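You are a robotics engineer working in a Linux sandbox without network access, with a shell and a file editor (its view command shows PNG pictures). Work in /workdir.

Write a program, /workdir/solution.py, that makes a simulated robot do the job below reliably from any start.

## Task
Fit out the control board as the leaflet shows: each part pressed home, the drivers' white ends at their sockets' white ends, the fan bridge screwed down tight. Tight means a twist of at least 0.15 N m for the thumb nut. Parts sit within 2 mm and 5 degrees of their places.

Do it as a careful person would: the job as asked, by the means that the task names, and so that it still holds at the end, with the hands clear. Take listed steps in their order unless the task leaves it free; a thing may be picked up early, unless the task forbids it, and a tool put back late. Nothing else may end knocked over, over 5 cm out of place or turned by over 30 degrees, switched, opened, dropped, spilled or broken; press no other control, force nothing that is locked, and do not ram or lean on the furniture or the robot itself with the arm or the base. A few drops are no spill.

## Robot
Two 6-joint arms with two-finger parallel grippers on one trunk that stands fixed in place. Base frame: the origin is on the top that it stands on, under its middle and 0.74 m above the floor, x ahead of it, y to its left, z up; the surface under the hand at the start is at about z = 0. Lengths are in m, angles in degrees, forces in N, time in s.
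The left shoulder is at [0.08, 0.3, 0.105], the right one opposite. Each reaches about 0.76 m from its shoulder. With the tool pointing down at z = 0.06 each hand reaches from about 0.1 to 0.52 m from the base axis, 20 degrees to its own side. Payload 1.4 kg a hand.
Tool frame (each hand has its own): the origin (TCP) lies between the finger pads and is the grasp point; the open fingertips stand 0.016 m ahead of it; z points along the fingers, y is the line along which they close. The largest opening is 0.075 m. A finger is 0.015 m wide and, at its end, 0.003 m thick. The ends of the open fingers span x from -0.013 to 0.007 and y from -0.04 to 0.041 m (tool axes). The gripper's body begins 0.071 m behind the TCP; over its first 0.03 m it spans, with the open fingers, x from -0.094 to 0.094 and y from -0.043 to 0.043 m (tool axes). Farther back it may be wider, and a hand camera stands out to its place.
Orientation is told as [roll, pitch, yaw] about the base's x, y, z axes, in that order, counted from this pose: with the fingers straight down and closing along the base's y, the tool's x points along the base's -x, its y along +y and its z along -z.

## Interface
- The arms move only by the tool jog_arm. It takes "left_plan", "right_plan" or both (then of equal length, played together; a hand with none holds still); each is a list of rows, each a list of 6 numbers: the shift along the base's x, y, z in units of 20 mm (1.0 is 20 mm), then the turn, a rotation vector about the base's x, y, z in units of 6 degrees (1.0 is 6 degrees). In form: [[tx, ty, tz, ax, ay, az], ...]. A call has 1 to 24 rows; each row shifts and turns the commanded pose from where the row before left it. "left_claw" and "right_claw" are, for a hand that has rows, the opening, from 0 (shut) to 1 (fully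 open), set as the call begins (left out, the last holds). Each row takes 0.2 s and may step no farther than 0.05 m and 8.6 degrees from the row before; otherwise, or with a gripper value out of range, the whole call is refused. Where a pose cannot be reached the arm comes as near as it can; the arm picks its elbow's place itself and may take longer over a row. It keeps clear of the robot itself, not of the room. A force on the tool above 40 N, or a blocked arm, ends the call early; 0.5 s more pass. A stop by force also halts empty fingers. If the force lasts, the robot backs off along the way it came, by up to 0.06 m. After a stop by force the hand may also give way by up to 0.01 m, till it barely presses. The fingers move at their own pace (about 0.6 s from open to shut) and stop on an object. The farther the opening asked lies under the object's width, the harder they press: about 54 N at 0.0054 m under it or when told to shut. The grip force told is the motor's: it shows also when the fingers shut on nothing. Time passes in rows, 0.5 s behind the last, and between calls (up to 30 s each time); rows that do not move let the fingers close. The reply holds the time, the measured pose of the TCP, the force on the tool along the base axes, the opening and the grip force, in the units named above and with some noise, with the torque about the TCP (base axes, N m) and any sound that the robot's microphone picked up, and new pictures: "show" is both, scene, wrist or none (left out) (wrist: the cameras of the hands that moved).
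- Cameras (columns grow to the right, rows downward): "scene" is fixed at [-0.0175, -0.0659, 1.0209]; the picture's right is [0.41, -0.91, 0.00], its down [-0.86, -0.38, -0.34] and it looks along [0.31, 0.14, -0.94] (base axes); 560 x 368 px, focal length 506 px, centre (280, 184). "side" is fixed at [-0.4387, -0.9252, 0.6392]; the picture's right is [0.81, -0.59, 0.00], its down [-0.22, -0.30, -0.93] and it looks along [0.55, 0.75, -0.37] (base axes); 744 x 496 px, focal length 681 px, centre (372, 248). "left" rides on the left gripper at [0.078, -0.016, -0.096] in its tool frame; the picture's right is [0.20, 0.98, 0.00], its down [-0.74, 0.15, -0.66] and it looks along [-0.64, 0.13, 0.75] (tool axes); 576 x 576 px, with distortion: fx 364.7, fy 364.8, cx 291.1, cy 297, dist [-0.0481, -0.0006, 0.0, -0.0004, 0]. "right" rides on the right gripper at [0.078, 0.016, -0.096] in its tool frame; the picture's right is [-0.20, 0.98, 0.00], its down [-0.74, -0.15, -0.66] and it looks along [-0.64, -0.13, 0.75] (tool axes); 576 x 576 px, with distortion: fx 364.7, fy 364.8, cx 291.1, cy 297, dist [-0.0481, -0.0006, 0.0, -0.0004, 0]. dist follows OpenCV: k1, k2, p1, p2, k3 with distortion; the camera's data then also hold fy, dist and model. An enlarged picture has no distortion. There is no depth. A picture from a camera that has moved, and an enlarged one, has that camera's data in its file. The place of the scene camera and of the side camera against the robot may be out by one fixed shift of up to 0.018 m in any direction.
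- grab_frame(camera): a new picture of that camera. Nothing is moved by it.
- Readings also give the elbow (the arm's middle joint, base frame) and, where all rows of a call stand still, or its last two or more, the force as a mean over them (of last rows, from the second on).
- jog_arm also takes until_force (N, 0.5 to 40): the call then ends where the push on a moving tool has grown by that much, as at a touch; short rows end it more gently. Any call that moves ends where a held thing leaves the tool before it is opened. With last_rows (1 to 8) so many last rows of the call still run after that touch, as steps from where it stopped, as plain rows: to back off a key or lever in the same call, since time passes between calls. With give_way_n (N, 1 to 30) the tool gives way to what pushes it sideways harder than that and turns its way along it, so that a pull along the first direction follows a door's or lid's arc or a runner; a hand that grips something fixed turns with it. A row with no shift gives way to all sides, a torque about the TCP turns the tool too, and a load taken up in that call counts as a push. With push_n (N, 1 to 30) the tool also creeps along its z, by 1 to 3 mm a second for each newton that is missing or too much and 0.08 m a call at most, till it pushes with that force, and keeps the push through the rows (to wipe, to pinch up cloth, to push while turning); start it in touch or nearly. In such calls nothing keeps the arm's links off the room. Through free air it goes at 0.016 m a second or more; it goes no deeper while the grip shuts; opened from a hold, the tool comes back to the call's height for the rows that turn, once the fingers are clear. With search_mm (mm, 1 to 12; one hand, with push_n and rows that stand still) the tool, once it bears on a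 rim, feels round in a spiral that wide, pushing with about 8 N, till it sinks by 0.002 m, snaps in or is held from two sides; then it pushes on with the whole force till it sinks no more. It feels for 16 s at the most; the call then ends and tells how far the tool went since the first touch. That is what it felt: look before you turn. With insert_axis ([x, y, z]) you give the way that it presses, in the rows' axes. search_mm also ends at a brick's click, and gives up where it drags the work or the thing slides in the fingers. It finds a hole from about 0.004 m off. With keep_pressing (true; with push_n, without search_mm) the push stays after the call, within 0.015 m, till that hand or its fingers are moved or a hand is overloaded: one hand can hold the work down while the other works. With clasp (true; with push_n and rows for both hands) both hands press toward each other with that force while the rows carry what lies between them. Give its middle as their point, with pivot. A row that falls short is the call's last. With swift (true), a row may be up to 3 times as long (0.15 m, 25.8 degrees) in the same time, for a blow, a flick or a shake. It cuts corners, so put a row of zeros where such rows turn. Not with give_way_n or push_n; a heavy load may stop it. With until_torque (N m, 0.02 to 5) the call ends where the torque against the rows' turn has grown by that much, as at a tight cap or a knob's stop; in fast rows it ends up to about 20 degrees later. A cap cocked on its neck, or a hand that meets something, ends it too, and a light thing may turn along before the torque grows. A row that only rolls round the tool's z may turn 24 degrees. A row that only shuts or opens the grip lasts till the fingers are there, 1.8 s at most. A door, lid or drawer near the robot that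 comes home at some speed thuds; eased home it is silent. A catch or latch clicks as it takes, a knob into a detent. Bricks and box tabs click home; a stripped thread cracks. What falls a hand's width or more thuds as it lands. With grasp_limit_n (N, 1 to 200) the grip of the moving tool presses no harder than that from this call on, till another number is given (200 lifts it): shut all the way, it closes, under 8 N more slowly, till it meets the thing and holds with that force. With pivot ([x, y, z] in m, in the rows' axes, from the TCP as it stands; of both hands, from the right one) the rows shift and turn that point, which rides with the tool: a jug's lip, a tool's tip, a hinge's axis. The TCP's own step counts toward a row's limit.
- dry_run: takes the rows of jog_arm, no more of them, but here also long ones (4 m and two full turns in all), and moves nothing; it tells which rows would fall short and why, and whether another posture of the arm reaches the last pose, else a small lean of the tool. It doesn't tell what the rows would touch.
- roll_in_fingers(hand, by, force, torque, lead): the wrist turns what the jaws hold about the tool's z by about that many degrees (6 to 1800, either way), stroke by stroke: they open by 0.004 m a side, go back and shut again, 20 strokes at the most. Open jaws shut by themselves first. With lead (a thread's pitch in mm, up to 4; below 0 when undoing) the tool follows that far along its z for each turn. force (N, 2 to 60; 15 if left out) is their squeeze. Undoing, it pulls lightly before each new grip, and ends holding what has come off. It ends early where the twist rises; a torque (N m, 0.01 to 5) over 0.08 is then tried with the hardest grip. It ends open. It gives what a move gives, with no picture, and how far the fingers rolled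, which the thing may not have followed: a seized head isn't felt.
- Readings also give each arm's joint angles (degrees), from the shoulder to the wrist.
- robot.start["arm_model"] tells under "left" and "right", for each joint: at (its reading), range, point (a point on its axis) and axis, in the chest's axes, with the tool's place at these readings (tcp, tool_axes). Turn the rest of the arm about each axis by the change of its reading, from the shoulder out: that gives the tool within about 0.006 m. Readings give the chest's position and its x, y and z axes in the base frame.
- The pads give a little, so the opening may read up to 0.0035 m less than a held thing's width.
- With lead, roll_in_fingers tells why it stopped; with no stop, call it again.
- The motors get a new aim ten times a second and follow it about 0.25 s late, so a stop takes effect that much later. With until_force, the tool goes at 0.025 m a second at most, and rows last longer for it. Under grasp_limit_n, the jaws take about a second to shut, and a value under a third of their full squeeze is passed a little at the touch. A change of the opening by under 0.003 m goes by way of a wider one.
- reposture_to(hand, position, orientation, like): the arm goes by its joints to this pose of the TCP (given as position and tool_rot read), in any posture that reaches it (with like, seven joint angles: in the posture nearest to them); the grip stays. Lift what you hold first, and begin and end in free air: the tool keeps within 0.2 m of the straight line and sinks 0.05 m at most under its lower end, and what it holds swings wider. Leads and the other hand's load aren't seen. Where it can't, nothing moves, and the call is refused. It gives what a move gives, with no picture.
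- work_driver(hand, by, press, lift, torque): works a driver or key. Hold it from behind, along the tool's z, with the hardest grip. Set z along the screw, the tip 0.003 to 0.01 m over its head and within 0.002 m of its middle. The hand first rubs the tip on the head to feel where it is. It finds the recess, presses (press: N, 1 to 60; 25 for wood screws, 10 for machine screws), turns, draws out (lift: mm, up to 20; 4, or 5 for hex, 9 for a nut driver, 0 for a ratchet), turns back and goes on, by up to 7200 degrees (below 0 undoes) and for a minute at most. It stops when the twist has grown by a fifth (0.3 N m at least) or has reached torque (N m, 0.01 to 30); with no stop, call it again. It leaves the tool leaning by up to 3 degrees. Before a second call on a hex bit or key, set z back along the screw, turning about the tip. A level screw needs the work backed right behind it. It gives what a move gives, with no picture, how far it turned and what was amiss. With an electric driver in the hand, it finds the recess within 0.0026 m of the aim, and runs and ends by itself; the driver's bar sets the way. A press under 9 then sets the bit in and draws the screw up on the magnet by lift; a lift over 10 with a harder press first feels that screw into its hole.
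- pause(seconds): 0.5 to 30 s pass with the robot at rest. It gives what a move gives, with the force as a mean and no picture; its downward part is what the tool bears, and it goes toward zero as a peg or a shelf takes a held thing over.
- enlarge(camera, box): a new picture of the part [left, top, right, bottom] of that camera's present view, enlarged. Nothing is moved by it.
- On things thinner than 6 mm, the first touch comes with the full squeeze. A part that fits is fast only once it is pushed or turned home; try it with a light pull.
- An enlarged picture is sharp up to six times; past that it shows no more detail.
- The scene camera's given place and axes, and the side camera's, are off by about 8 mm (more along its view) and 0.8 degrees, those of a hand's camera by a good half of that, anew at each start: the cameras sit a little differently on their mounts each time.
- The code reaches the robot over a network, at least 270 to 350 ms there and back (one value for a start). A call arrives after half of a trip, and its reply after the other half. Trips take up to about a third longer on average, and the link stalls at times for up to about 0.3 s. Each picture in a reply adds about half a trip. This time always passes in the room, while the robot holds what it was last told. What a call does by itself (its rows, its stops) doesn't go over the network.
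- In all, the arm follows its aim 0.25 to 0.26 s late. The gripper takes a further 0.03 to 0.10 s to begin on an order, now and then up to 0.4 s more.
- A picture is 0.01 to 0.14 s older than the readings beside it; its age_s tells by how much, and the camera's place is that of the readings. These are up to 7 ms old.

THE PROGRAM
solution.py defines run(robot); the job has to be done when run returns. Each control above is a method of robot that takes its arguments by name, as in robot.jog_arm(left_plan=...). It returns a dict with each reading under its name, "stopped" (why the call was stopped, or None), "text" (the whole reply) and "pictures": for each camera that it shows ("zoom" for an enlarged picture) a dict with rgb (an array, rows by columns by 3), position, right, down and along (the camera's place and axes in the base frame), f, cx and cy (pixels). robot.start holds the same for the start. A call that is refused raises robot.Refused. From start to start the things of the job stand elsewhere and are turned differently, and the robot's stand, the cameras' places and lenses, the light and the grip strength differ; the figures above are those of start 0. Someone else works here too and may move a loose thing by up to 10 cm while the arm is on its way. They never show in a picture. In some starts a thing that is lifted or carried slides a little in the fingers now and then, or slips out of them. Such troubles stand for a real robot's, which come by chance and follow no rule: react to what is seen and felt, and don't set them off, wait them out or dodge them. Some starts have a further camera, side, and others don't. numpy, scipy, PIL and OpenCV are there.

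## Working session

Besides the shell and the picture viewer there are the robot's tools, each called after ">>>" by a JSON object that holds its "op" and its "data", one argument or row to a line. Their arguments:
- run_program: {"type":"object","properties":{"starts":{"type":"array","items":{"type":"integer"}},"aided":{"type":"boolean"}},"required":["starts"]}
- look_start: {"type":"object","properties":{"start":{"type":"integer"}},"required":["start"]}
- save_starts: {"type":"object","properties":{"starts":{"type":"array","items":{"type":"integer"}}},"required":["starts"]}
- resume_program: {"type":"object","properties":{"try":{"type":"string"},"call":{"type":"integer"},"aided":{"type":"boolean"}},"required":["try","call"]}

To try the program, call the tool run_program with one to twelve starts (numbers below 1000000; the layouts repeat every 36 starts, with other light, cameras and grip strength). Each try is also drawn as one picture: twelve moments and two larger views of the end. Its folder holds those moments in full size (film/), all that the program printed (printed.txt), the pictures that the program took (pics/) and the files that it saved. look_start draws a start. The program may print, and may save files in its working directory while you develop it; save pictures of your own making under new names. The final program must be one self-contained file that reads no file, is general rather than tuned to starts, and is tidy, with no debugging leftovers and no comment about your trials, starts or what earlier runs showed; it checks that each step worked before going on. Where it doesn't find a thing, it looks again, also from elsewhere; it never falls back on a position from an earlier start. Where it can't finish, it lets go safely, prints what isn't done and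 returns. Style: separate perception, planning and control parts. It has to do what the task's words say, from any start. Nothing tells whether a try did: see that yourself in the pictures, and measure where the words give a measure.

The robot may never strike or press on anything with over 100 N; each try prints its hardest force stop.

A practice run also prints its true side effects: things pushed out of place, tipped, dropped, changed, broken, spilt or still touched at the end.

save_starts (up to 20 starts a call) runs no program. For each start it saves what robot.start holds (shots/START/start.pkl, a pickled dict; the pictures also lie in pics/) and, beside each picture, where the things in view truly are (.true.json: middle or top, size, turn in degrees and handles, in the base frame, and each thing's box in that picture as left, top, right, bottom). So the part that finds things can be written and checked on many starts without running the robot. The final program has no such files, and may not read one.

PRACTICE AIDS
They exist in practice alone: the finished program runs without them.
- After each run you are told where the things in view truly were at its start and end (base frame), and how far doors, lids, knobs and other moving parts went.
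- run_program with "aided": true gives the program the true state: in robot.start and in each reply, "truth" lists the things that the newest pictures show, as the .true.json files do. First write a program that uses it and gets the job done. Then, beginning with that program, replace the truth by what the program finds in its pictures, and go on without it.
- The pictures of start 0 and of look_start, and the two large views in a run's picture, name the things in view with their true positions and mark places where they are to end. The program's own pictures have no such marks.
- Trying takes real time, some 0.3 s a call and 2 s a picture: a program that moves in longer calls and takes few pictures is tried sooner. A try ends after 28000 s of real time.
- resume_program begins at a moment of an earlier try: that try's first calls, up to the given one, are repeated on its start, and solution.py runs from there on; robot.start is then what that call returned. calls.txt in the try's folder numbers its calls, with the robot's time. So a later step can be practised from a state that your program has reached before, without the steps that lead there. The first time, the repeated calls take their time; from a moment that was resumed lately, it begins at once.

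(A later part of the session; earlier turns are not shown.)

View /workdir/tmp/a.png

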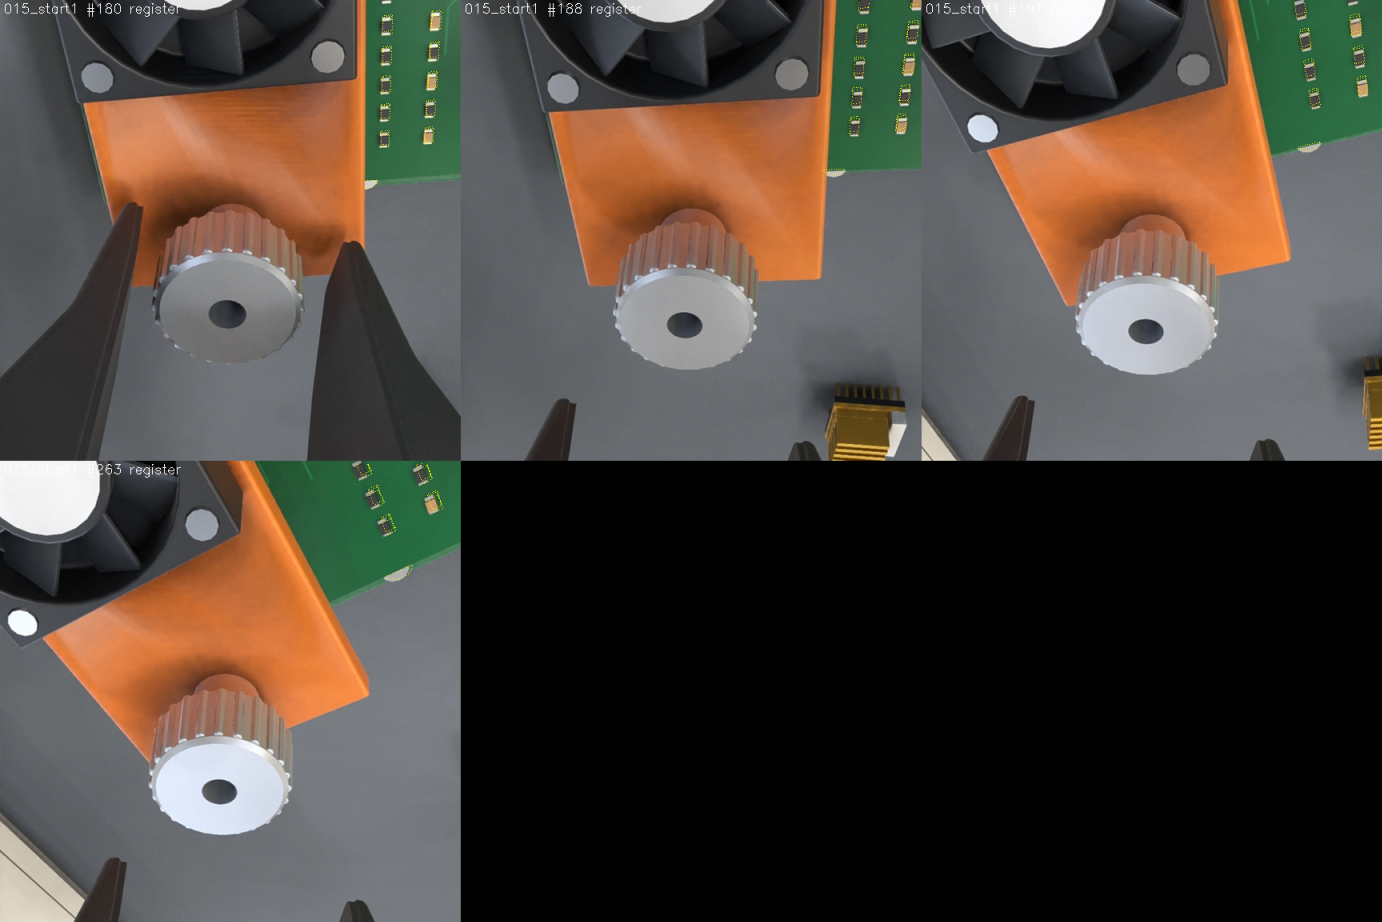

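```bash
cd /workdir && wc -l src/*.py && cat src/00_head.py src/60_control.py
```

```text
    20 src/00_head.py
   178 src/10_geometry.py
    74 src/15_kinematics.py
   182 src/20_models.py
   266 src/30_fit.py
   177 src/40_calibration.py
   108 src/45_parts.py
   228 src/46_bench.py
   188 src/50_space.py
   169 src/55_grasps.py
   260 src/60_control.py
   236 src/70_eyes.py
   251 src/74_hands.py
   140 src/80_job.py
  2477 total
"""Fits out the control board: drivers, fuses, relay, plugs, fan bridge and thumb nuts.

Sections: geometry, models of the things, perception, planning, control, the job.
Lengths are in mm and angles in degrees; a pose is a 4 x 4 matrix.
"""
import itertools
import os
from contextlib import suppress
from copy import copy
from dataclasses import dataclass, replace
from functools import lru_cache

os.environ.setdefault("OPENBLAS_NUM_THREADS", "1")

import cv2
import numpy as np
from numpy.lib.stride_tricks import sliding_window_view
from scipy.spatial.transform import Rotation

cv2.setNumThreads(1)


# ======================================================================================
# Control: the arms
# ======================================================================================

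class Setback(Exception):
    """A step did not go as planned and has to be tried afresh."""


class Arm:
    """One arm: its readings, its command, and moves that allow for the friction in its joints."""
    ROW = np.array([20.0, 20.0, 20.0, 6.0, 6.0, 6.0])
    PLAY = np.array([0.15, 0.05, 0.05, 0.05, 0.05, 0.05])
    FRICTION = np.array([0.42, 0.74, 0.62, 0.42, 0.5, 0.42])
    STEP_ERROR = np.array([0.15, 0.2, 0.18, 0.1, 0.1, 0.1])
    STIFFNESS = np.array([80.0, 80.0, 80.0, 40.0, 10.0, 10.0])  # N m per radian

    def __init__(self, robot, side, terrain):
        self.robot, self.side = robot, side
        start = robot.start
        self.lens = start["pictures"][side]
        self.kinematics = Kinematics(start["arm_model"][side], np.array(start["chest position"]))
        self.model = ArmModel(self.kinematics, inv(self.told_tool(start)) @ camera_pose(self.lens))
        self.reach = Reach(self.model, terrain)
        self.q, self.play, self.trim = self.kinematics.joints(self.told_tool(start)), np.zeros(6), np.eye(4)
        self.aim, self.in_step = self.q, False
        self.lead = {-1: -self.FRICTION, 1: self.FRICTION.copy()}
        self.load, self.held, self.gripped = None, np.eye(4), 0.0  # the part in the fingers, its pose there, their gap
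        self.take(start)

    # Readings

    def told_tool(self, reply):
        turn = Rotation.from_euler("xyz", reply[self.side + "_tool_rot"], degrees=True).as_matrix()
        return pose(np.array(reply[self.side + "_position"]) * 1000, turn @ DOWN)

    def note(self, told_tool):
        q = self.kinematics.joints(told_tool)
        self.play, self.q = np.clip(self.play + (q - self.q) / self.PLAY, -1, 1), q

    def take(self, reply):
        self.note(self.told_tool(reply))
        self.gap = reply[self.side + "_finger_gap"] * 1000
        return reply

    @property
    def tool(self):
        return self.trim @ self.model.tool(self.q, self.play)

    @property
    def carried(self):
        return self.tool @ self.held

    def joints_for(self, tool):
        """Joints for a tool pose, leaned as little as it takes to reach it."""
        axis = unit(np.cross(EZ, tool[:3, 3] - self.kinematics.base))
        for lean in sorted(np.arange(-20, 20.5, 1.0), key=abs):
            q = self.model.joints(inv(self.trim) @ pose(tool[:3, 3], rot(axis * lean) @ tool[:3, :3]), self.play)
            margins = np.minimum(q - self.kinematics.range[:, 0], self.kinematics.range[:, 1] - q)
            if np.all(margins > (-3, 0.8, 6, 0.8, -3, -3)):
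                return q
        raise Setback(f"the {self.side} arm can't reach there")

    def view(self, point=None, radius=0.0):
        """A picture of the whole field of the hand's camera, or enlarged round a point."""
        box = np.array([0, 0, 576, 576])
        if point is not None:
            local = apply(inv(self.tool @ self.model.mount), point)
            half = np.clip(self.lens["f"] * radius / local[2], 48, 288)
            slopes = local[:2] / local[2]
            middle = self.lens["f"] * slopes * (1 - 0.048 * slopes @ slopes) + (self.lens["cx"], self.lens["cy"])
            box = np.tile(np.round(np.clip(middle, half, 576 - half) - half), 2) + np.repeat([0, np.floor(2 * half)], 2)
        picture = self.robot.enlarge(camera=self.side, box=[int(v) for v in np.clip(box, 0, 576)])["pictures"]["zoom"]
        self.note(camera_pose(picture) @ inv(self.model.told_mount))
        return View(picture, self.tool @ self.model.mount)

    def blockers(self):
        """What of the hand stands in its camera's way."""
        return [(gripper_shape(round(self.gap)), self.tool)] + ([(self.load.kind.shape, self.carried)] if self.load else [])

    # Commands

    def call(self, control, **arguments):
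        try:
            return self.take(getattr(self.robot, control)(**arguments))
        except self.robot.Refused as refusal:
            raise Setback(f"the {self.side} arm refused: {refusal}") from None

    def jog(self, path, opening=None, squeeze=200):
        """Commands the joints along a path, a row or more for each point of it."""
        path = [self.aim, *np.clip(path, self.kinematics.range[:, 0] + 0.3, self.kinematics.range[:, 1] - 0.3)]
        path = np.concatenate([resample(np.array(pair), self.kinematics, 1.12)[1:] for pair in zip(path[:-1], path[1:])])
        claw = {} if opening is None else {self.side + "_claw": float(np.clip(opening / FULL_OPENING, 0, 1)), "grasp_limit_n": squeeze}
        for first in range(0, len(path), 24):
            tools = [self.kinematics.forward(q) for q in [self.aim, *path[first:first + 24]]]
            rows = [(difference(b, a) / self.ROW).round(7).tolist() for a, b in zip(tools[:-1], tools[1:])]
            reply = self.call("jog_arm", **{self.side + "_plan": rows}, **claw)
            self.aim = path[first:first + 24][-1]
            if reply["stopped"] or "out of reach" in reply["text"]:
                self.aim, self.in_step = self.q, False
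                raise Setback(f"the {self.side} arm stopped early: {reply['stopped'] or 'out of reach'}")
        return reply

    def restart(self):
        """Goes by the joints to where it stands; after that the command is exactly known again."""
        q = np.clip(self.q, self.kinematics.range[:, 0] + 2, self.kinematics.range[:, 1] - 2)
        tool = self.kinematics.forward(q)
        angles = Rotation.from_matrix(tool[:3, :3] @ DOWN).as_euler("xyz", degrees=True)
        self.in_step = True
        self.call("reposture_to", hand=self.side, position=(tool[:3, 3] / 1000).tolist(), orientation=angles.tolist(),
                  like=np.insert(q, 2, 0.0).tolist())
        self.aim = q

    def slack(self):
        """The command's lead on the joints at which they have no urge either way."""
        return (self.lead[1] + self.lead[-1]) / 2

    def bearing(self, force, point):
        """The command's lead on the joints with which a point of the tool bears down with so many newtons."""
        lever = np.degrees(self.kinematics.jacobian(self.q, point)[2]) / 1000
        return -np.degrees(force * lever / self.STIFFNESS)

    def follow(self, way, pace=1.0, opening=None, dwell=2, force=0.0):
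        """Moves along joint waypoints, leading each joint by its friction and bearing down with a force."""
        path = resample(np.array(way), self.kinematics, pace, ease=np.abs(way[-1] - way[0]).max() > 3)
        path += self.bearing(force, self.tool[:3, 3])
        ways, leads = np.zeros(6), []
        for move in np.diff(path, axis=0):
            ways = np.where(np.abs(move) > 0.02, np.sign(move), ways)
            leads.append(np.select([ways > 0, ways < 0], [self.lead[1], self.lead[-1]], self.slack()))
        commands = path[1:] + leads
        self.jog([*commands, *[commands[-1]] * dwell, path[-1] + self.slack()], opening)

    def glide(self, tool, pace=0.3):
        """Moves the tool along a straight line."""
        start = self.tool
        step = difference(tool, start)
        count = int(np.linalg.norm(step[:3]) / 10) + 1
        self.follow([self.q] + [self.joints_for(nudged(start, step * (k + 1) / count)) for k in range(count)], pace)

    def rise(self, shift, pace=0.3):
        """Shifts the tool as nearly as the arm can."""
        self.follow([self.q] + [self.reach.lifted(self.q, shift * share) for share in (0.25, 0.5, 0.75, 1)], pace, dwell=1)

    def nudge(self, step):
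        """Turns the joints by small amounts, and learns from how far they went."""
        before = self.q
        self.follow([before, before + step])
        for joint in np.flatnonzero(np.abs(step) > 0.02):
            way = int(np.sign(step[joint]))
            lead = self.lead[way][joint] + np.clip(0.4 * (before[joint] + step[joint] - self.q[joint]), -0.1, 0.1)
            self.lead[way][joint] = way * np.clip(way * lead, 0.45 * self.FRICTION[joint], 1.5 * self.FRICTION[joint])

    def settle(self, tool, tolerance, point=(0, 0, 0), rounds=5):
        """Brings a point of the tool to its goal with as few and as light joints as will do; tells if it is there."""
        tolerance = np.asarray(tolerance, float)
        for remaining in range(rounds, -1, -1):
            now = self.tool @ pose(point)
            error = difference(tool @ pose(point), now) / tolerance
            if np.abs(error).max() <= 1 or not remaining:
                return np.abs(error).max() <= 1
            J = self.kinematics.jacobian(self.q + self.model.errors[:6], now[:3, 3]) / tolerance[:, None]
            options = []
            for used in itertools.product((0.0, 1.0), repeat=6):
                A = J * used
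                step = np.linalg.solve(A.T @ A + 0.01 * np.eye(6), A.T @ error)
                options.append((np.sum((error - A @ step) ** 2) + np.sum((A * self.STEP_ERROR) ** 2) + 1e6 * (not any(used)), step))
            self.nudge(min(options, key=lambda option: option[0])[1])

    def raised(self, tool, height):
        """The pose from which the shoulder alone brings the tool down by this height to the one given."""
        q = self.joints_for(tool)
        q[1] += height / self.kinematics.jacobian(q, tool[:3, 3])[2, 1]
        return self.trim @ self.model.tool(q, self.play)

    def lower(self, level):
        """Lowers the tool to a level, or till it rests lightly on something, by the shoulder alone."""
        rate = self.kinematics.jacobian(self.q, self.tool[:3, 3])[2, 1]
        command, way = self.q + self.slack(), -np.sign(rate)
        command[1] = self.q[1] + way * 0.7 * self.FRICTION[1]
        for attempt in range(4):
            above, before = self.tool[2, 3] - level, self.q[1]
            if above < 0.5:
                break
            command[1] -= 0.9 * min(above, 2.5 if attempt else np.inf) / rate
            self.jog([*np.linspace(self.aim, command, int(above / 2.5) + 2)[1:], command])
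            if way * (command[1] - self.q[1]) > self.FRICTION[1] + 0.6 and abs(self.q[1] - before) < 0.15 + (not attempt) * 9:
                break

    def push(self, force, point):
        """Bears down on a point with so many newtons; tells whether a part was heard to snap home."""
        command = self.q + self.slack() + self.bearing(force, point)
        return "snap" in self.jog([(self.aim + command) / 2, command, command, command])["text"]

    def relax(self):
        """Lets go of any push."""
        self.jog(np.linspace(self.aim, self.q + self.slack(), 4)[1:])

    def grip(self, opening, squeeze=200):
        self.jog([self.q + self.slack()] * 3, opening, squeeze)

    @property
    def twist(self):
        """The torque in N m with which the wrist strives to turn the tool, less what friction may take."""
        return self.STIFFNESS[5] * np.radians(abs(self.aim[5] - self.slack()[5] - self.q[5]) - 1.5 * self.FRICTION[5])


class Trunk:
    """Both arms; it takes them through free air."""

    def __init__(self, robot, bench):
        self.bench = bench
        self.arms = [Arm(robot, side, bench.terrain) for side in ("left", "right")]
        self.body = [box_between(pose(), (-55, -55, 0), (55, 55, 95)), box_between(pose((0, 0, 60), rot(EY * -19)), (-25, -25, 0), (20, 25, 600)),
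                     box_between(pose(), (-150, -260, 0), (0, 260, 150))]
        for arm in self.arms:
            foot = pose((*arm.kinematics.base[:2], 0))
            self.body += [box_between(foot, (-45, -45, 0), (55, 45, 140)), box_between(foot, (-40, -103, 0), (40, 103, 6))]

    def other(self, arm):
        return self.arms[arm is self.arms[0]]

    def nearest(self, point):
        """The arms, first the one that suits a point best."""
        return sorted(self.arms, key=lambda arm: 70 * self.is_parked(arm) - 2 * arm.reach.side * point[1])

    def parking(self, arm):
        return arm.kinematics.joints(pose((270, 420 * arm.reach.side, 170), rot(EZ * 25 * arm.reach.side) @ DOWN))

    def is_parked(self, arm):
        return np.abs(arm.q - self.parking(arm)).max() < 5

    def boxes(self, arm, without=(), parked=True):
        """Everything besides the terrain that this arm has to keep clear of."""
        other = self.other(arm)
        return self.bench.boxes([*without, arm.load]) + self.body + other.reach.bulk(self.parking(other) if parked else other.q)

    def park(self, arm):
        if not self.is_parked(arm):
            self.move(arm, self.parking(arm))

    def travel(self, arm, goal, opening=None):
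        """Takes an arm to these joints, after the other has got out of the way."""
        self.park(self.other(arm))
        self.move(arm, goal, opening)

    def move(self, arm, goal, opening=None):
        hand = arm.reach.hand(max(arm.gap, opening or 0), load=arm.load and (arm.load.kind.shape, arm.held))
        try:
            if not arm.in_step:
                arm.restart()
            way = arm.reach.route(arm.q, goal, hand, self.boxes(arm, parked=False))
            if way is None:
                raise Setback(f"no clear way for the {arm.side} arm")
            arm.trim = np.eye(4)
            arm.follow(way, 0.8 if arm.load else 1.0, opening, dwell=1)
        except Setback:
            arm.reach.shunned.append(goal)
            raise
```

```bash
cd /workdir && cat src/74_hands.py
```

```text
# ======================================================================================
# Handling: taking parts, setting them down and putting them home
# ======================================================================================

PUSHES = (10, 16, 22, 27, 31)
FINGERTIPS = np.array([-0.8, 0, 16])
NUT_PITCH, NUT_TWIST, NUT_SQUEEZE = 0.8, 0.2, 20


def clear_height(tool, part):
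    """How far a tool at a part has to rise for its fingertips to be well over it."""
    return part.corners[:, 2].max() - apply(tool, [(-6, 0, 16), (6, 0, 16)])[:, 2].min() + 16


class Hands:
    """The steps of the work; each one checks its outcome and raises a Setback if that is amiss."""

    def __init__(self, eyes):
        self.eyes, self.trunk, self.bench = eyes, eyes.trunk, eyes.bench

    def costs(self, arm, tools, opening, without=(), lift=0.0):
        return arm.reach.costs(tools, arm.reach.hand(opening), self.trunk.boxes(arm, without), lift)

    # Taking and setting down

    def reach_round(self, part, move):
        """Brings the open fingers round a part."""
        arm, opening, part.pose = self.trunk.arms[move.arm], move.width + move.spare, move.source
        goal = part.pose @ move.grasp
        way_up = unit(EZ - goal[:3, 1] * goal[2, 1])
        height = clear_height(goal, part)
        self.trunk.travel(arm, arm.joints_for(shifted(goal, way_up * height)), opening)
        if not self.eyes.refit(arm, part):
            raise Setback(f"the {part.kind.name} is no longer where it was")
        seen = part.pose
        self.bench.ground(part)
        arm.trim = part.pose @ inv(seen) @ arm.trim
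        planned, goal = goal, part.pose @ move.grasp
        if np.any(np.array(pose_gap(goal, planned)) > 4) and np.isinf(self.costs(arm, shifted(goal, 2 * EZ)[None], opening, [part])):
            raise Setback(f"the {part.kind.name} has shifted")
        fine = min(move.spare / 12, 0.8)
        over = shifted(goal, way_up * (height - 11))
        arm.glide(over)
        arm.settle(over, (2.5 * fine, 2.5 * fine, 3, 1.5, 1.5, 2), rounds=2)
        ready = arm.raised(goal, 3.0)
        arm.glide(ready, 0.15)
        arm.settle(ready, (fine, fine, 1.8, 1.2, 1.2, 1.5), rounds=3)
        tips_low = apply(goal, [(-6.3, 0, 15.5), (6.2, 0, 15)])[:, 2].min() < part.corners[:, 2].min() + 1.8
        arm.lower(goal[2, 3] - 1.2 * tips_low)
        return arm

    def pick(self, part, move):
        arm = self.reach_round(part, move)
        for _ in range(2):
            with suppress(Setback):
                arm.grip(0.0)
                break
        if not move.width - 4.5 < arm.gap < move.width + 2:
            arm.grip(move.width + move.spare)
            raise Setback(f"the {part.kind.name} was not gripped")
        arm.load, arm.held, arm.gripped = part, inv(arm.tool) @ part.pose, arm.gap
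        arm.rise(EZ * 32)
        if not self.eyes.measure_load(arm):
            raise Setback(f"the {part.kind.name} can't be made out in the fingers")
        return arm

    def let_go(self, arm, spare):
        """Opens the fingers and draws them up and away."""
        part, part.pose = arm.load, arm.carried
        part.covariance = np.linalg.inv(belief(2, 3))
        arm.load = None
        arm.grip(arm.gap + 1 + spare)
        arm.rise(EZ * clear_height(arm.tool, part))

    def set_down(self, arm, target=None):
        """Sets the load down at the target, or else wherever it can rest."""
        part = arm.load
        spots = free_spots(self.trunk.boxes(arm), self.bench.terrain, arm.tool[:3, 3], part.kind.shape.reach)
        targets = [resting_pose(part.kind, spot, up, heading) for up in part.kind.rests for spot in spots for heading in range(0, 360, 20)]
        targets = np.array([part.pose] + targets + ([] if target is None else [target]))
        costs = self.costs(arm, pose(2.5 * EZ) @ targets @ inv(arm.held), arm.gap + RELEASE_OPENING)
        costs[0] = min(costs[0] + 12, 99)
        if target is not None:
            costs[:-1] += 10 + 10 * np.linalg.norm(targets[:-1, 2, :3] - target[2, :3], axis=1)
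        target = targets[costs.argmin()]
        self.trunk.travel(arm, arm.joints_for(shifted(target @ inv(arm.held), EZ * 26)))
        self.eyes.measure_load(arm)
        goal = target @ inv(arm.held)
        ready = arm.raised(goal, 5.0)
        arm.glide(ready, 0.2)
        arm.settle(ready, (3, 3, 2.5, 0.8, 0.8, 3), rounds=3)
        arm.lower(goal[2, 3] - 1.5)
        self.let_go(arm, 8)
        self.bench.ground(part)

    # Putting home

    def line_up(self, arm, seat):
        """Brings the load's pins, or its holes, just over their place."""
        kind = arm.load.kind
        entry = shifted(seat, EZ * kind.pins)
        tilt, turn = min(1.6, 70 / kind.shape.reach), 9 if kind is NUT else min(1.2, 25 / kind.shape.reach)
        for attempt in range(7):
            self.eyes.register(arm, entry[:3, 3], kind.shape.reach + 22)
            goal = arm.raised(entry @ inv(arm.held), 3.5)
            tip = apply(arm.held, EZ * kind.shape.lo[:, 2].min())
            tolerance = np.array([0.3, 0.3, 1.2, tilt, tilt, turn]) * (1.4 + 0.3 * max(attempt - 2, 0))
            if arm.settle(goal, tolerance, tip, rounds=0):
                return
            if pose_gap(arm.tool, goal)[0] > 4:
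                arm.glide(shifted(goal, EZ * 1.5), 0.15)
            arm.settle(goal, tolerance / 1.4, tip)
        raise Setback(f"the {kind.name} could not be lined up")

    def insert(self, arm, seat):
        """Puts the load into its place as far as the hand can follow; tells whether it snapped home."""
        part, kind = arm.load, arm.load.kind
        seats, heights = like_poses(kind, seat), np.arange(0, kind.pins - 1.4, 0.75)
        costs = np.array([self.costs(arm, pose(EZ * (height + 1)) @ seats @ inv(arm.held), arm.gap + 2) + height for height in heights])
        entries = pose(EZ * kind.pins) @ seats @ inv(arm.held)
        costs += arm.reach.joint_costs(entries) + np.nan_to_num(np.abs(arm.model.rough_joints(entries)[:, 5])) / 60
        if np.isinf(costs.min()):
            raise Setback(f"the {kind.name} sits badly in the fingers")
        seat = seats[costs.min(0).argmin()]
        floor = heights[np.isfinite(costs[:, costs.min(0).argmin()])][0]
        self.trunk.travel(arm, arm.joints_for(shifted(seat @ inv(arm.held), EZ * (kind.pins + 16))))
        for _ in range(4):
            self.line_up(arm, seat)
            snapped = (self.slip_on if kind in (BRIDGE, NUT) else self.push_in)(arm, seat, floor)
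            if snapped is not None:
                arm.relax()
                return snapped
            arm.rise(EZ * 9, 0.15)
        raise Setback(f"the {kind.name} would not go in")

    def push_in(self, arm, seat, floor):
        """Pushes the load in, no lower than the floor; None if it missed, else whether it snapped home."""
        kind = arm.load.kind
        arm.lower(arm.tool[2, 3] - (arm.carried[2, 3] - seat[2, 3]) + max(kind.pins - 3, floor))
        for force in PUSHES if angle_between(arm.tool[:3, 2], -EZ) < 30 else PUSHES[:2]:
            if floor and arm.carried[2, 3] - seat[2, 3] < floor + 0.3:
                break
            if arm.push(force, arm.carried[:3, 3]):
                return True
            if force == PUSHES[0] and arm.carried[2, 3] - seat[2, 3] > kind.pins - 2.5:
                self.eyes.register(arm, seat[:3, 3], kind.shape.reach + 22)
                if arm.carried[2, 3] - seat[2, 3] > kind.pins - 0.9:
                    return None
        return False

    def slip_on(self, arm, seat, floor):
        """Lowers the load over its studs; None if it missed."""
        kind = arm.load.kind
        arm.lower(arm.tool[2, 3] - (arm.carried[2, 3] - seat[2, 3]) + kind.pins - 4.5)
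        self.eyes.register(arm, seat[:3, 3], kind.shape.reach + 22)
        ends = apply(arm.carried, [(x, 0, 0) for x in (POST_X if kind is BRIDGE else [0])])
        if ends[:, 2].max() - seat[2, 3] > kind.pins - 0.9:
            return None
        if kind is BRIDGE:
            arm.glide(seat @ inv(arm.held), 0.1)
            arm.push(4, arm.carried[:3, 3])
        return False

    def hover(self, part, seat):
        """Brings the fingertips, a little apart, over a part that stands in its place; gives the arm and the tool's pose on the part."""
        shape = part.kind.shape
        top, opening = apply(seat, EZ * shape.hi[:, 2].max()), 2 * shape.hi[:, 0].max() - 8.5
        turns = np.array(list(itertools.product((-90, 90), range(-16, 17, 4))))
        tools = np.array([pose(top, seat[:3, :3] @ rot(EZ * heading) @ rot(EY * lean) @ DOWN) @ pose(-FINGERTIPS) for heading, lean in turns])
        costs = np.array([self.costs(arm, tools, opening, [part], part.kind.pins + 4) + np.abs(turns[:, 1]) / 2 + self.trunk.is_parked(arm)
                          for arm in self.trunk.arms])
        side, k = np.unravel_index(costs.argmin(), costs.shape)
        if np.isinf(costs[side, k]):
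            raise Setback(f"the {part.kind.name} can't be reached from above")
        arm = self.trunk.arms[side]
        self.trunk.travel(arm, arm.joints_for(shifted(tools[k], EZ * (part.kind.pins + 22))), opening)
        return arm, tools[k]

    def press(self, arm, part, tool):
        """Presses a part home with the fingertips."""
        goal = shifted(tool, apply(part.pose, EZ * part.kind.shape.hi[:, 2].max()) - apply(tool, FINGERTIPS))
        ready = arm.raised(goal, 4.0)
        arm.glide(ready, 0.2)
        arm.settle(ready, (0.8, 0.8, 2, 1.5, 1.5, 4), FINGERTIPS, rounds=3)
        arm.lower(goal[2, 3] - 1.5)
        snapped = any(arm.push(force, apply(arm.tool, FINGERTIPS)) for force in PUSHES)
        arm.relax()
        arm.rise(EZ * 26)
        return snapped

    def screw_down(self, nut, seat):
        """Turns a nut that stands on its stud, stroke by stroke, till it is down and the fingers slip on it."""
        plans = [plan_stroke(arm.reach, seat, self.trunk.boxes(arm, [nut])) for arm in self.trunk.arms]
        arm, (_, run) = max(zip(self.trunk.arms, plans), key=lambda option: option[1][0] - 30 * self.trunk.is_parked(option[0]))
        if len(run) * STROKE_STEP < 45:
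            raise Setback("there is no room to turn the thumb nut")
        opening, tight = NUT.holds[0][1] + SPARE_OPENING, False
        self.trunk.travel(arm, arm.joints_for(shifted(run[0], EZ * 36)), opening)
        for _ in range(int(1.5 * 360 * NUT.pins / NUT_PITCH / (len(run) * STROKE_STEP))):
            offset = self.eyes.check_seat(arm, nut, seat)
            if offset is None or np.hypot(*offset[:2]) > 2.5:
                raise Setback("the thumb nut is not on its stud")
            if tight and offset[2] < 1.5:
                return arm.rise(EZ * 30)
            tools = pose(EZ * max(offset[2], 0)) @ run
            if arm.tool[2, 3] > tools[0, 2, 3] + 4:
                arm.glide(tools[0], 0.2)
            arm.settle(tools[0], (0.6, 0.6, 1.5, 1.5, 1.5, 5), EZ * 7, rounds=3)
            tight = self.stroke(arm, tools, opening) > NUT_TWIST
        raise Setback("the thumb nut did not get tight")

    def stroke(self, arm, tools, opening):
        """Grips a nut, turns it through these tool poses, lets go and turns back; gives the twist at the end."""
        way = np.array([arm.joints_for(tool) for tool in tools])
        try:
            arm.grip(0.0, NUT_SQUEEZE)
            way[:, :5] += arm.q[:5] - way[0, :5]
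            arm.follow([arm.q, *way[1:]], force=6)
            twist = arm.twist
        finally:
            arm.grip(opening)
        arm.follow([arm.q, *way[-2::-1]])
        return twist

    # After a setback

    def back_off(self, arm):
        if arm.load and abs(arm.gap - arm.gripped) > 3.5:
            self.eyes.lose(arm.load, arm.carried[:3, 3])
            arm.load = None
        for _ in range(2):
            with suppress(Setback):
                arm.relax()
                if arm.tool[2, 3] < 85:
                    arm.rise(EZ * 35, 0.2)
                break

    def recover(self):
        """Gets both hands empty and into free air."""
        for arm in self.trunk.arms:
            if not self.trunk.is_parked(arm) or arm.load:
                arm.reach.shunned.append(arm.q)
                self.back_off(arm)
            for _ in range(4):
                if arm.load:
                    try:
                        self.set_down(arm)
                    except Setback:
                        self.back_off(arm)
```

```bash
cd /workdir && cat src/80_job.py && cat dev/hooks.py && cat dev/e5.py && cat dev/build.sh
```

```text
# ======================================================================================
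# The job
# ======================================================================================

def stands_in(part, seat):
    """Whether a part has entered its place."""
    offset = offset_from(part.kind, part.pose, seat)
    return np.hypot(*offset[:2]) < 3.5 and offset[2] < part.kind.pins + 0.5 and np.linalg.norm(offset[3:5]) < 25


def is_seated(offset):
    return offset is not None and np.linalg.norm(offset[:3]) < 1.5 and np.linalg.norm(offset[3:5]) < 4


class Job:
    def __init__(self, robot):
        self.bench = Bench()
        self.trunk = Trunk(robot, self.bench)
        self.eyes = Eyes(self.trunk)
        self.hands = Hands(self.eyes)
        self.undone = [name for step in STEPS for name, _, _ in step]

    def carry_out(self):
        """Does the leaflet's steps in their order, up to one that can't be done."""
        self.eyes.calibrate()
        self.eyes.survey()
        for step in STEPS:
            for name, kind, place in 2 * step:
                if name in self.undone and self.fit(name, kind, self.bench.board @ pose(place)):
                    self.undone.remove(name)
            if any(name in self.undone for name, _, _ in step):
                return

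    def fit(self, name, kind, seat):
        """Brings a part of this kind home, move by move; tells whether that worked."""
        part = None
        for arm in self.trunk.arms:
            arm.reach.shunned.clear()
        for _ in range(12):
            try:
                while self.bench.last_seen:
                    lost, near = self.bench.last_seen.popitem()
                    self.eyes.survey(near, [lost])
                if not self.bench.loose(kind):
                    self.eyes.survey(seat[:3, 3], [kind])
                if not self.bench.loose(kind):
                    print(f"{name}: no {kind.name} was found")
                    return False
                if part not in self.bench.loose(kind):
                    part = min(self.bench.loose(kind), key=lambda each: not stands_in(each, seat) and (
                        300 * each.setbacks + np.linalg.norm(each.middle - seat[:3, 3])))
                if self.advance(part, seat):
                    part.home = True
                    return True
            except Setback as setback:
                print(f"{name}: {setback}; trying again")
                self.hands.recover()
                if part is not None:
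                    part.setbacks, part = part.setbacks + 1, None
        return False

    def advance(self, part, seat):
        """Makes the next move of a part; tells whether it is home now."""
        self.eyes.inspect(part)
        if stands_in(part, seat) and part.kind is not BRIDGE and (part.kind is NUT or part.setbacks % 3 < 2):
            return self.finish(part, seat)
        others = [other for other in self.bench.loose() if other is not part]
        target = bounding_boxes(part.kind.shape, seat)
        hindering = [other for other in others if box_gaps(other.corners[None], np.zeros(len(other.corners)), target, 9).min() < 4]
        move = None if hindering else self.plan(part, lambda planner: planner.toward(part.pose, seat))
        if move is None:
            self.make_room(hindering or others, part, seat)
            return False
        arm = self.hands.pick(part, move)
        if not move.final:
            self.hands.set_down(arm, move.target)
            return False
        snapped = self.hands.insert(arm, seat)
        self.hands.let_go(arm, RELEASE_OPENING)
        offset = self.eyes.check_seat(arm, part, seat)
        if is_seated(offset) and (snapped or part.kind is BRIDGE):
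            return True
        if offset is None or part.kind is BRIDGE or not stands_in(part, seat):
            raise Setback(f"the {part.kind.name} does not sit in its place")
        return self.finish(part, seat)

    def plan(self, part, wanted):
        """The move that a planner gives for a part, with the fingers opened less if there is no other way."""
        boxes = [self.trunk.boxes(arm, [part]) for arm in self.trunk.arms]
        spots = free_spots(boxes[0], self.bench.terrain, part.middle, part.kind.shape.reach)
        for spare in (SPARE_OPENING, RELEASE_OPENING):
            move = wanted(MovePlanner([arm.reach for arm in self.trunk.arms], part.kind, boxes, spots, spare))
            if move is not None:
                return move
        return None

    def make_room(self, others, part, seat):
        """Sets aside the loose part that lies nearest to a part or to its place."""
        def distance(other):
            return min(np.linalg.norm(other.middle - point) for point in (part.middle, seat[:3, 3])) - other.kind.shape.reach

        for other in sorted(others, key=distance):
            if distance(other) < 45 + part.kind.shape.reach:
                self.eyes.inspect(other)
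                move = self.plan(other, lambda planner: planner.aside(other.pose))
                if move is not None:
                    return self.hands.set_down(self.hands.pick(other, move), move.target)
        raise Setback(f"there is no way to take the {part.kind.name}")

    def finish(self, part, seat):
        """Gets a part home that already stands in its place."""
        if part.kind is NUT:
            self.hands.screw_down(part, seat)
            return True
        arm, tool = self.hands.hover(part, seat)
        offset = self.eyes.check_seat(arm, part, seat)
        for _ in range(2):
            if offset is None or not stands_in(part, seat):
                break
            self.hands.press(arm, part, tool)
            offset = self.eyes.check_seat(arm, part, seat)
            if is_seated(offset):
                return True
        raise Setback(f"the {part.kind.name} did not go home")


def run(robot):
    job = Job(robot)
    try:
        job.carry_out()
    except Setback as setback:
        print(f"Stopped: {setback}")
    finally:
        job.hands.recover()
        for arm in job.trunk.arms:
            with suppress(Setback):
                job.trunk.park(arm)
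        print("Not done: " + ", ".join(job.undone) if job.undone else "The board is fitted out.")


# ---- development hooks ----
import pickle, time, sys, traceback, functools, collections
np.set_printoptions(precision=2, suppress=True, linewidth=200)
_logf = open('log.pkl', 'wb')
def log(tag, **k):
    pickle.dump((tag, k), _logf); _logf.flush()
def pack(view):
    return dict(png=cv2.imencode('.jpg', np.uint8(np.clip(view.rgb, 0, 255)), [cv2.IMWRITE_JPEG_QUALITY, 96, cv2.IMWRITE_JPEG_SAMPLING_FACTOR, cv2.IMWRITE_JPEG_SAMPLING_FACTOR_444])[1], f=view.f, cx=view.centre[0] + .5, cy=view.centre[1] + .5, camera=view.camera.copy())
G = collections.namedtuple('G', '')  # placeholder
class State: spy = None; job = None; depth = 0; shots = 0
class Spy:
    def __init__(s, robot):
        s.r = robot; s.start = robot.start; s.Refused = robot.Refused; s.n = 0; s.t0 = time.time(); s.clock = 0; s.last = robot.start; State.spy = s
    def __getattr__(s, name):
        if name.startswith('__'): raise AttributeError(name)
        def call(**k):
            s.n += 1
            r = getattr(s.r, name)(**k); s.clock = r.get('clock') or s.clock
            if 'left_position' in r: s.last = r
            extra = [l for l in r.get('text', '').split('\n') if l and not l.startswith(('left_', 'right_', 'chest', 'clock', 'left joints', 'right joints', 'stops so far')) and 'times; it has' not in l]
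            if extra: dbg('[%s]' % name, ' | '.join(extra)[:500])
            log('call', n=s.n, name=name, args=k, reply={a: b for a, b in r.items() if a not in ('pictures', 'text')})
            return r
        return call
_out = open('debug.txt', 'w', buffering=1)
_print = print
def dbg(*a): _print('%4d %4.0f' % (State.spy.n, State.spy.clock) if State.spy else '', ' ' * State.depth, *a, file=_out)
def print(*a): dbg('PRINT', *a); (_print(*a) if State.depth == 0 else None)
KINDS_ALL = [*SMALL_KINDS, BRIDGE]
NAMES = {id(k.shape): k.name for k in KINDS_ALL}; NAMES[id(BOARD)] = 'board'; NAMES[id(PAD)] = 'pad'; NAMES[id(STAND)] = 'stand'
for _g in range(-2, 80): NAMES[id(gripper_shape(_g))] = _g
SHAPES = {k.name: k.shape for k in KINDS_ALL} | {'board': BOARD, 'pad': PAD, 'stand': STAND}
def pb(blockers): return [(NAMES[id(s)], w) for s, w in blockers if id(s) in NAMES]
def show(v):
    if isinstance(v, Part): return '%s@%s up%s' % (v.kind.name, np.round(v.middle), np.round(v.pose[2, :3], 1))
    if isinstance(v, Arm): return v.side
    if isinstance(v, Kind): return v.name
    if isinstance(v, Move):
        lean = lambda T: round(float(np.degrees(np.arccos(np.clip(-(T @ v.grasp)[2, 2], -1, 1))) * np.sign((T @ v.grasp)[2, 0] + 1e-9)))
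        return 'Move(%.1f %s w%.0f+%.0f lean %d>%d %s up%s org%s)' % (v.cost, 'LR'[v.arm], v.width, v.spare, lean(v.source), lean(v.target), 'final' if v.final else np.round(v.target[:2, 3]), np.round(v.target[2, :3]), np.round(inv(v.grasp)[:3, 3], 1))
    if isinstance(v, np.ndarray): return str(np.round(v[:3, 3], 1)) if v.shape == (4, 4) else str(np.round(v, 2)) if v.size < 8 else ''
    if isinstance(v, (tuple, list)): return '(' + ' '.join(show(x) for x in v[:3]) + ')'
    if isinstance(v, (float, np.floating)): return '%.2f' % v
    return str(v) if isinstance(v, (str, int, bool, np.bool_, type(None))) else ''
def trace(cls, name, after=None, enter=False):
    f = getattr(cls, name)
    @functools.wraps(f)
    def g(self, *a, **k):
        head = name + ' ' + ' '.join(show(x) for x in a)
        if enter: dbg('>', head)
        State.depth += 1; t = time.process_time()
        try: r = f(self, *a, **k)
        except Setback as e:
            State.depth -= 1
            if not getattr(e, 'told', 0): e.told = 1; dbg('SETBACK in', head, ':', e)
            raise
        State.depth -= 1; t = time.process_time() - t
        extra = after(self, r, *a, **k) if after else ''
        if extra is not None and not (enter and r is None and not extra): dbg(name if enter else head, '->', show(r), extra, '(cpu %.0f)' % t if t > 4 and not enter else '')
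        return r
    setattr(cls, name, g)
def keep(tag, view, shape, where, blockers, **k):
    State.shots += 1
    log('fit', n=State.shots, call=State.spy.n, caller=tag, view=pack(view), pose=where, blockers=pb(blockers), shape=NAMES.get(id(shape)), **k); return '#%d' % State.shots
_track, _identify, _fit_shape, _Chart = track, identify, fit_shape, Chart
def track(view, kind, expected, prior, blockers, *a):
    fit = _track(view, kind, expected, prior, blockers, *a); c = sys._getframe(1).f_code.co_name
    dbg(c, keep(c, view, kind.shape, fit.pose, blockers, start=expected, prior=prior), np.round(difference(fit.pose, expected), 1), 'sup %.2f' % fit.support); return fit
def identify(views, kinds, centre, *a, **kw):
    r = _identify(views, kinds, centre, *a, **kw)
    if r:
        p = r[0].part; dbg('identify', keep('identify', views[-1][0], p.kind.shape, p.pose, views[-1][1], centre=centre, kinds=[k.name for k in kinds], nviews=len(views)), show(p), 'ev %.0f lead %.0f sup %.2f low %.1f' % (r[0].evidence, lead_of(r), r[0].support, p.corners[:, 2].min()))
    return r
def fit_shape(view, shape, start, prior, reach=1.5, blockers=(), **k):
    fit = _fit_shape(view, shape, start, prior, reach, blockers, **k); f = sys._getframe(1); c = f.f_code.co_name
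    if c == 'register':
        p = f.f_locals['point']; dbg('board', keep(c, view, shape, fit.pose, blockers, start=start), np.round(apply(fit.pose @ inv(start), p) - p, 1), 'sup %.2f' % fit.support)
    return fit
_find_in_seat = find_in_seat
def find_in_seat(view, kind, seat, blockers):
    fit = _find_in_seat(view, kind, seat, blockers); dbg('seat', keep('seat', view, kind.shape, fit.pose, blockers, start=seat), 'sup %.2f' % fit.support); return fit
class Chart(_Chart):
    def __init__(s, view, blockers):
        _Chart.__init__(s, view, blockers); dbg('chart', keep('chart', view, PAD, np.eye(4), blockers), np.round(view.camera[:3, 3]))
def _force(arm): return 'F%s gap %.1f' % (np.array(State.spy.last[arm.side + '_contact_force']), arm.gap)
def _rel(arm): return ('part-seat %s ' % np.round(offset_from(arm.load.kind, arm.carried, State.seatpose), 1) if arm.load and getattr(State, 'seatpose', None) is not None and np.linalg.norm(arm.carried[:3, 3] - State.seatpose[:3, 3]) < 25 else 'z %.1f ' % arm.tool[2, 3]) + _force(arm)
def snapshot(job):
    b = job.bench; t = b.terrain
    return dict(n=State.spy.n, fixtures={NAMES[id(s)]: w for s, w in b.fixtures.items()}, parts=[(p.kind.name, p.pose, p.covariance, p.home) for p in b.parts], terrain=np.packbits([t.free, t.shown, t.paper]),
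                arms=[dict(errors=a.model.errors, q=a.q, aim=a.aim, play=a.play, lead=a.lead, in_step=a.in_step, gap=a.gap) for a in job.trunk.arms], undone=list(job.undone))
def restore(job, d):
    b = job.bench; K = {k.name: k for k in KINDS_ALL}
    b.fixtures = {SHAPES[n]: w for n, w in d['fixtures'].items()}; b.parts = [Part(K[n], w, c, h) for n, w, c, h in d['parts']]
    b.terrain.free, b.terrain.shown, b.terrain.paper = np.unpackbits(d['terrain'])[:3 * NOWHERE.size].reshape(3, *NOWHERE.shape) > 0; b.terrain.update()
    for a, s in zip(job.trunk.arms, d['arms']):
        a.model.adopt(s['errors']); a.q, a.aim, a.play, a.lead, a.in_step, a.gap = (s[k] for k in ('q', 'aim', 'play', 'lead', 'in_step', 'gap'))
    job.undone = list(d['undone'])
_advance = Job.advance
def advance(self, part, seat):
    State.seatpose = seat; log('state', **snapshot(self)); return _advance(self, part, seat)
Job.advance = advance
def _surveyed(self, r, *a):
    if State.job: log('state', **snapshot(State.job))
    return 'missing %s fixtures %s' % ([k.name for k in KINDS_ALL if self.bench.missing(k)], [NAMES[id(s)] for s in self.bench.fixtures])
trace(Eyes, 'calibrate'); trace(Eyes, 'survey', _surveyed, True); trace(Eyes, 'check_seat')
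trace(Trunk, 'move', lambda *a, **k: None); trace(Arm, 'jog', lambda *a, **k: None)
trace(Arm, 'lower', lambda s, r, *a: _rel(s)); trace(Arm, 'push', lambda s, r, *a: _rel(s))
trace(Hands, 'pick', lambda s, r, *a: _force(r), True); trace(Hands, 'reach_round', lambda s, r, p, m: 'err %s' % np.round(difference(r.tool, p.pose @ m.grasp), 1))
trace(Hands, 'set_down', None, True); trace(Hands, 'insert', None, True); trace(Hands, 'line_up', lambda s, r, arm, seat: _rel(arm)); trace(Hands, 'press', None, True); trace(Hands, 'recover', None, True)
trace(Hands, 'screw_down', None, True); trace(Hands, 'stroke', lambda s, r, arm, *a: 'q %s' % arm.q); trace(Job, 'plan'); trace(Job, 'make_room', None, True); trace(Job, 'advance', None, True); trace(Job, 'fit', None, True)
_init = Job.__init__
def __init__(self, robot): _init(self, robot); State.job = self
Job.__init__ = __init__
def start_number(): return int(os.getcwd().split('start')[-1].split('_')[0])
_run = run
def run(robot):
    try: _run(Spy(robot))
    except Exception: dbg(traceback.format_exc()); raise
    finally: dbg('END wall %.0f cpu %.0f' % (time.time() - State.spy.t0, time.process_time()))
ONLY = {1: (3, 4), 2: (3, 4), 21: (1,), 3: (1,)}
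def carry_out(self):
    self.eyes.calibrate(); self.eyes.survey()
    for k in ONLY[start_number()]:
        for name, kind, place in STEPS[k]: self.fit(name, kind, self.bench.board @ pose(place))
Job.carry_out = carry_out
def nut_truth():
    tr = State.truth['things'] if isinstance(State.truth, dict) else State.truth
    return [{k: v for k, v in t.items() if k not in ('box', 'size', 'name')} for t in tr if 'nut' in t['name']]
State.truth = None
_ga = Spy.__getattr__
def __getattr__(s, name):
    f = _ga(s, name)
    def call(**k):
        r = f(**k)
        if r.get('truth'): State.truth = r['truth']
        return r
    return call
Spy.__getattr__ = __getattr__
_follow = Arm.follow
def follow(self, way, *a, **k):
    _follow(self, way, *a, **k)
    if k.get('force'):
        r = State.spy.last
        dbg('end of stroke: lag', self.aim - self.q, 'torque', r[self.side + '_torque'], _force(self), 'grasp', r[self.side + '_grasp_force'], 'tool-seat', np.round(apply(self.tool, EZ * 7) - State.seatpose[:3, 3], 1))
Arm.follow = follow
_stroke = Hands.stroke
def stroke(self, arm, tools, opening):
    try: dbg('truth', nut_truth())
    except Exception as e: dbg('truth?', repr(e), str(State.truth)[:600])
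    return _stroke(self, arm, tools, opening)
Hands.stroke = stroke
_sd = Hands.screw_down
def screw_down(self, nut, seat):
    global NUT_SQUEEZE
    _sd(self, nut, seat)
    if start_number() == 2 and not getattr(State, 'cracked', 0):
        State.cracked = 1
        for NUT_SQUEEZE in (10, 30, 42, 200):
            dbg('SQUEEZE', NUT_SQUEEZE)
            try: _sd(self, nut, seat)
            except Setback as e: dbg('setback', e); break
        NUT_SQUEEZE = 20
Hands.screw_down = screw_down
#!/bin/bash
# build.sh [dev files...]: sources, then any development additions
cd /workdir; cat src/*.py "$@" > solution.py; python3 -m py_compile solution.py && wc -l solution.py
```

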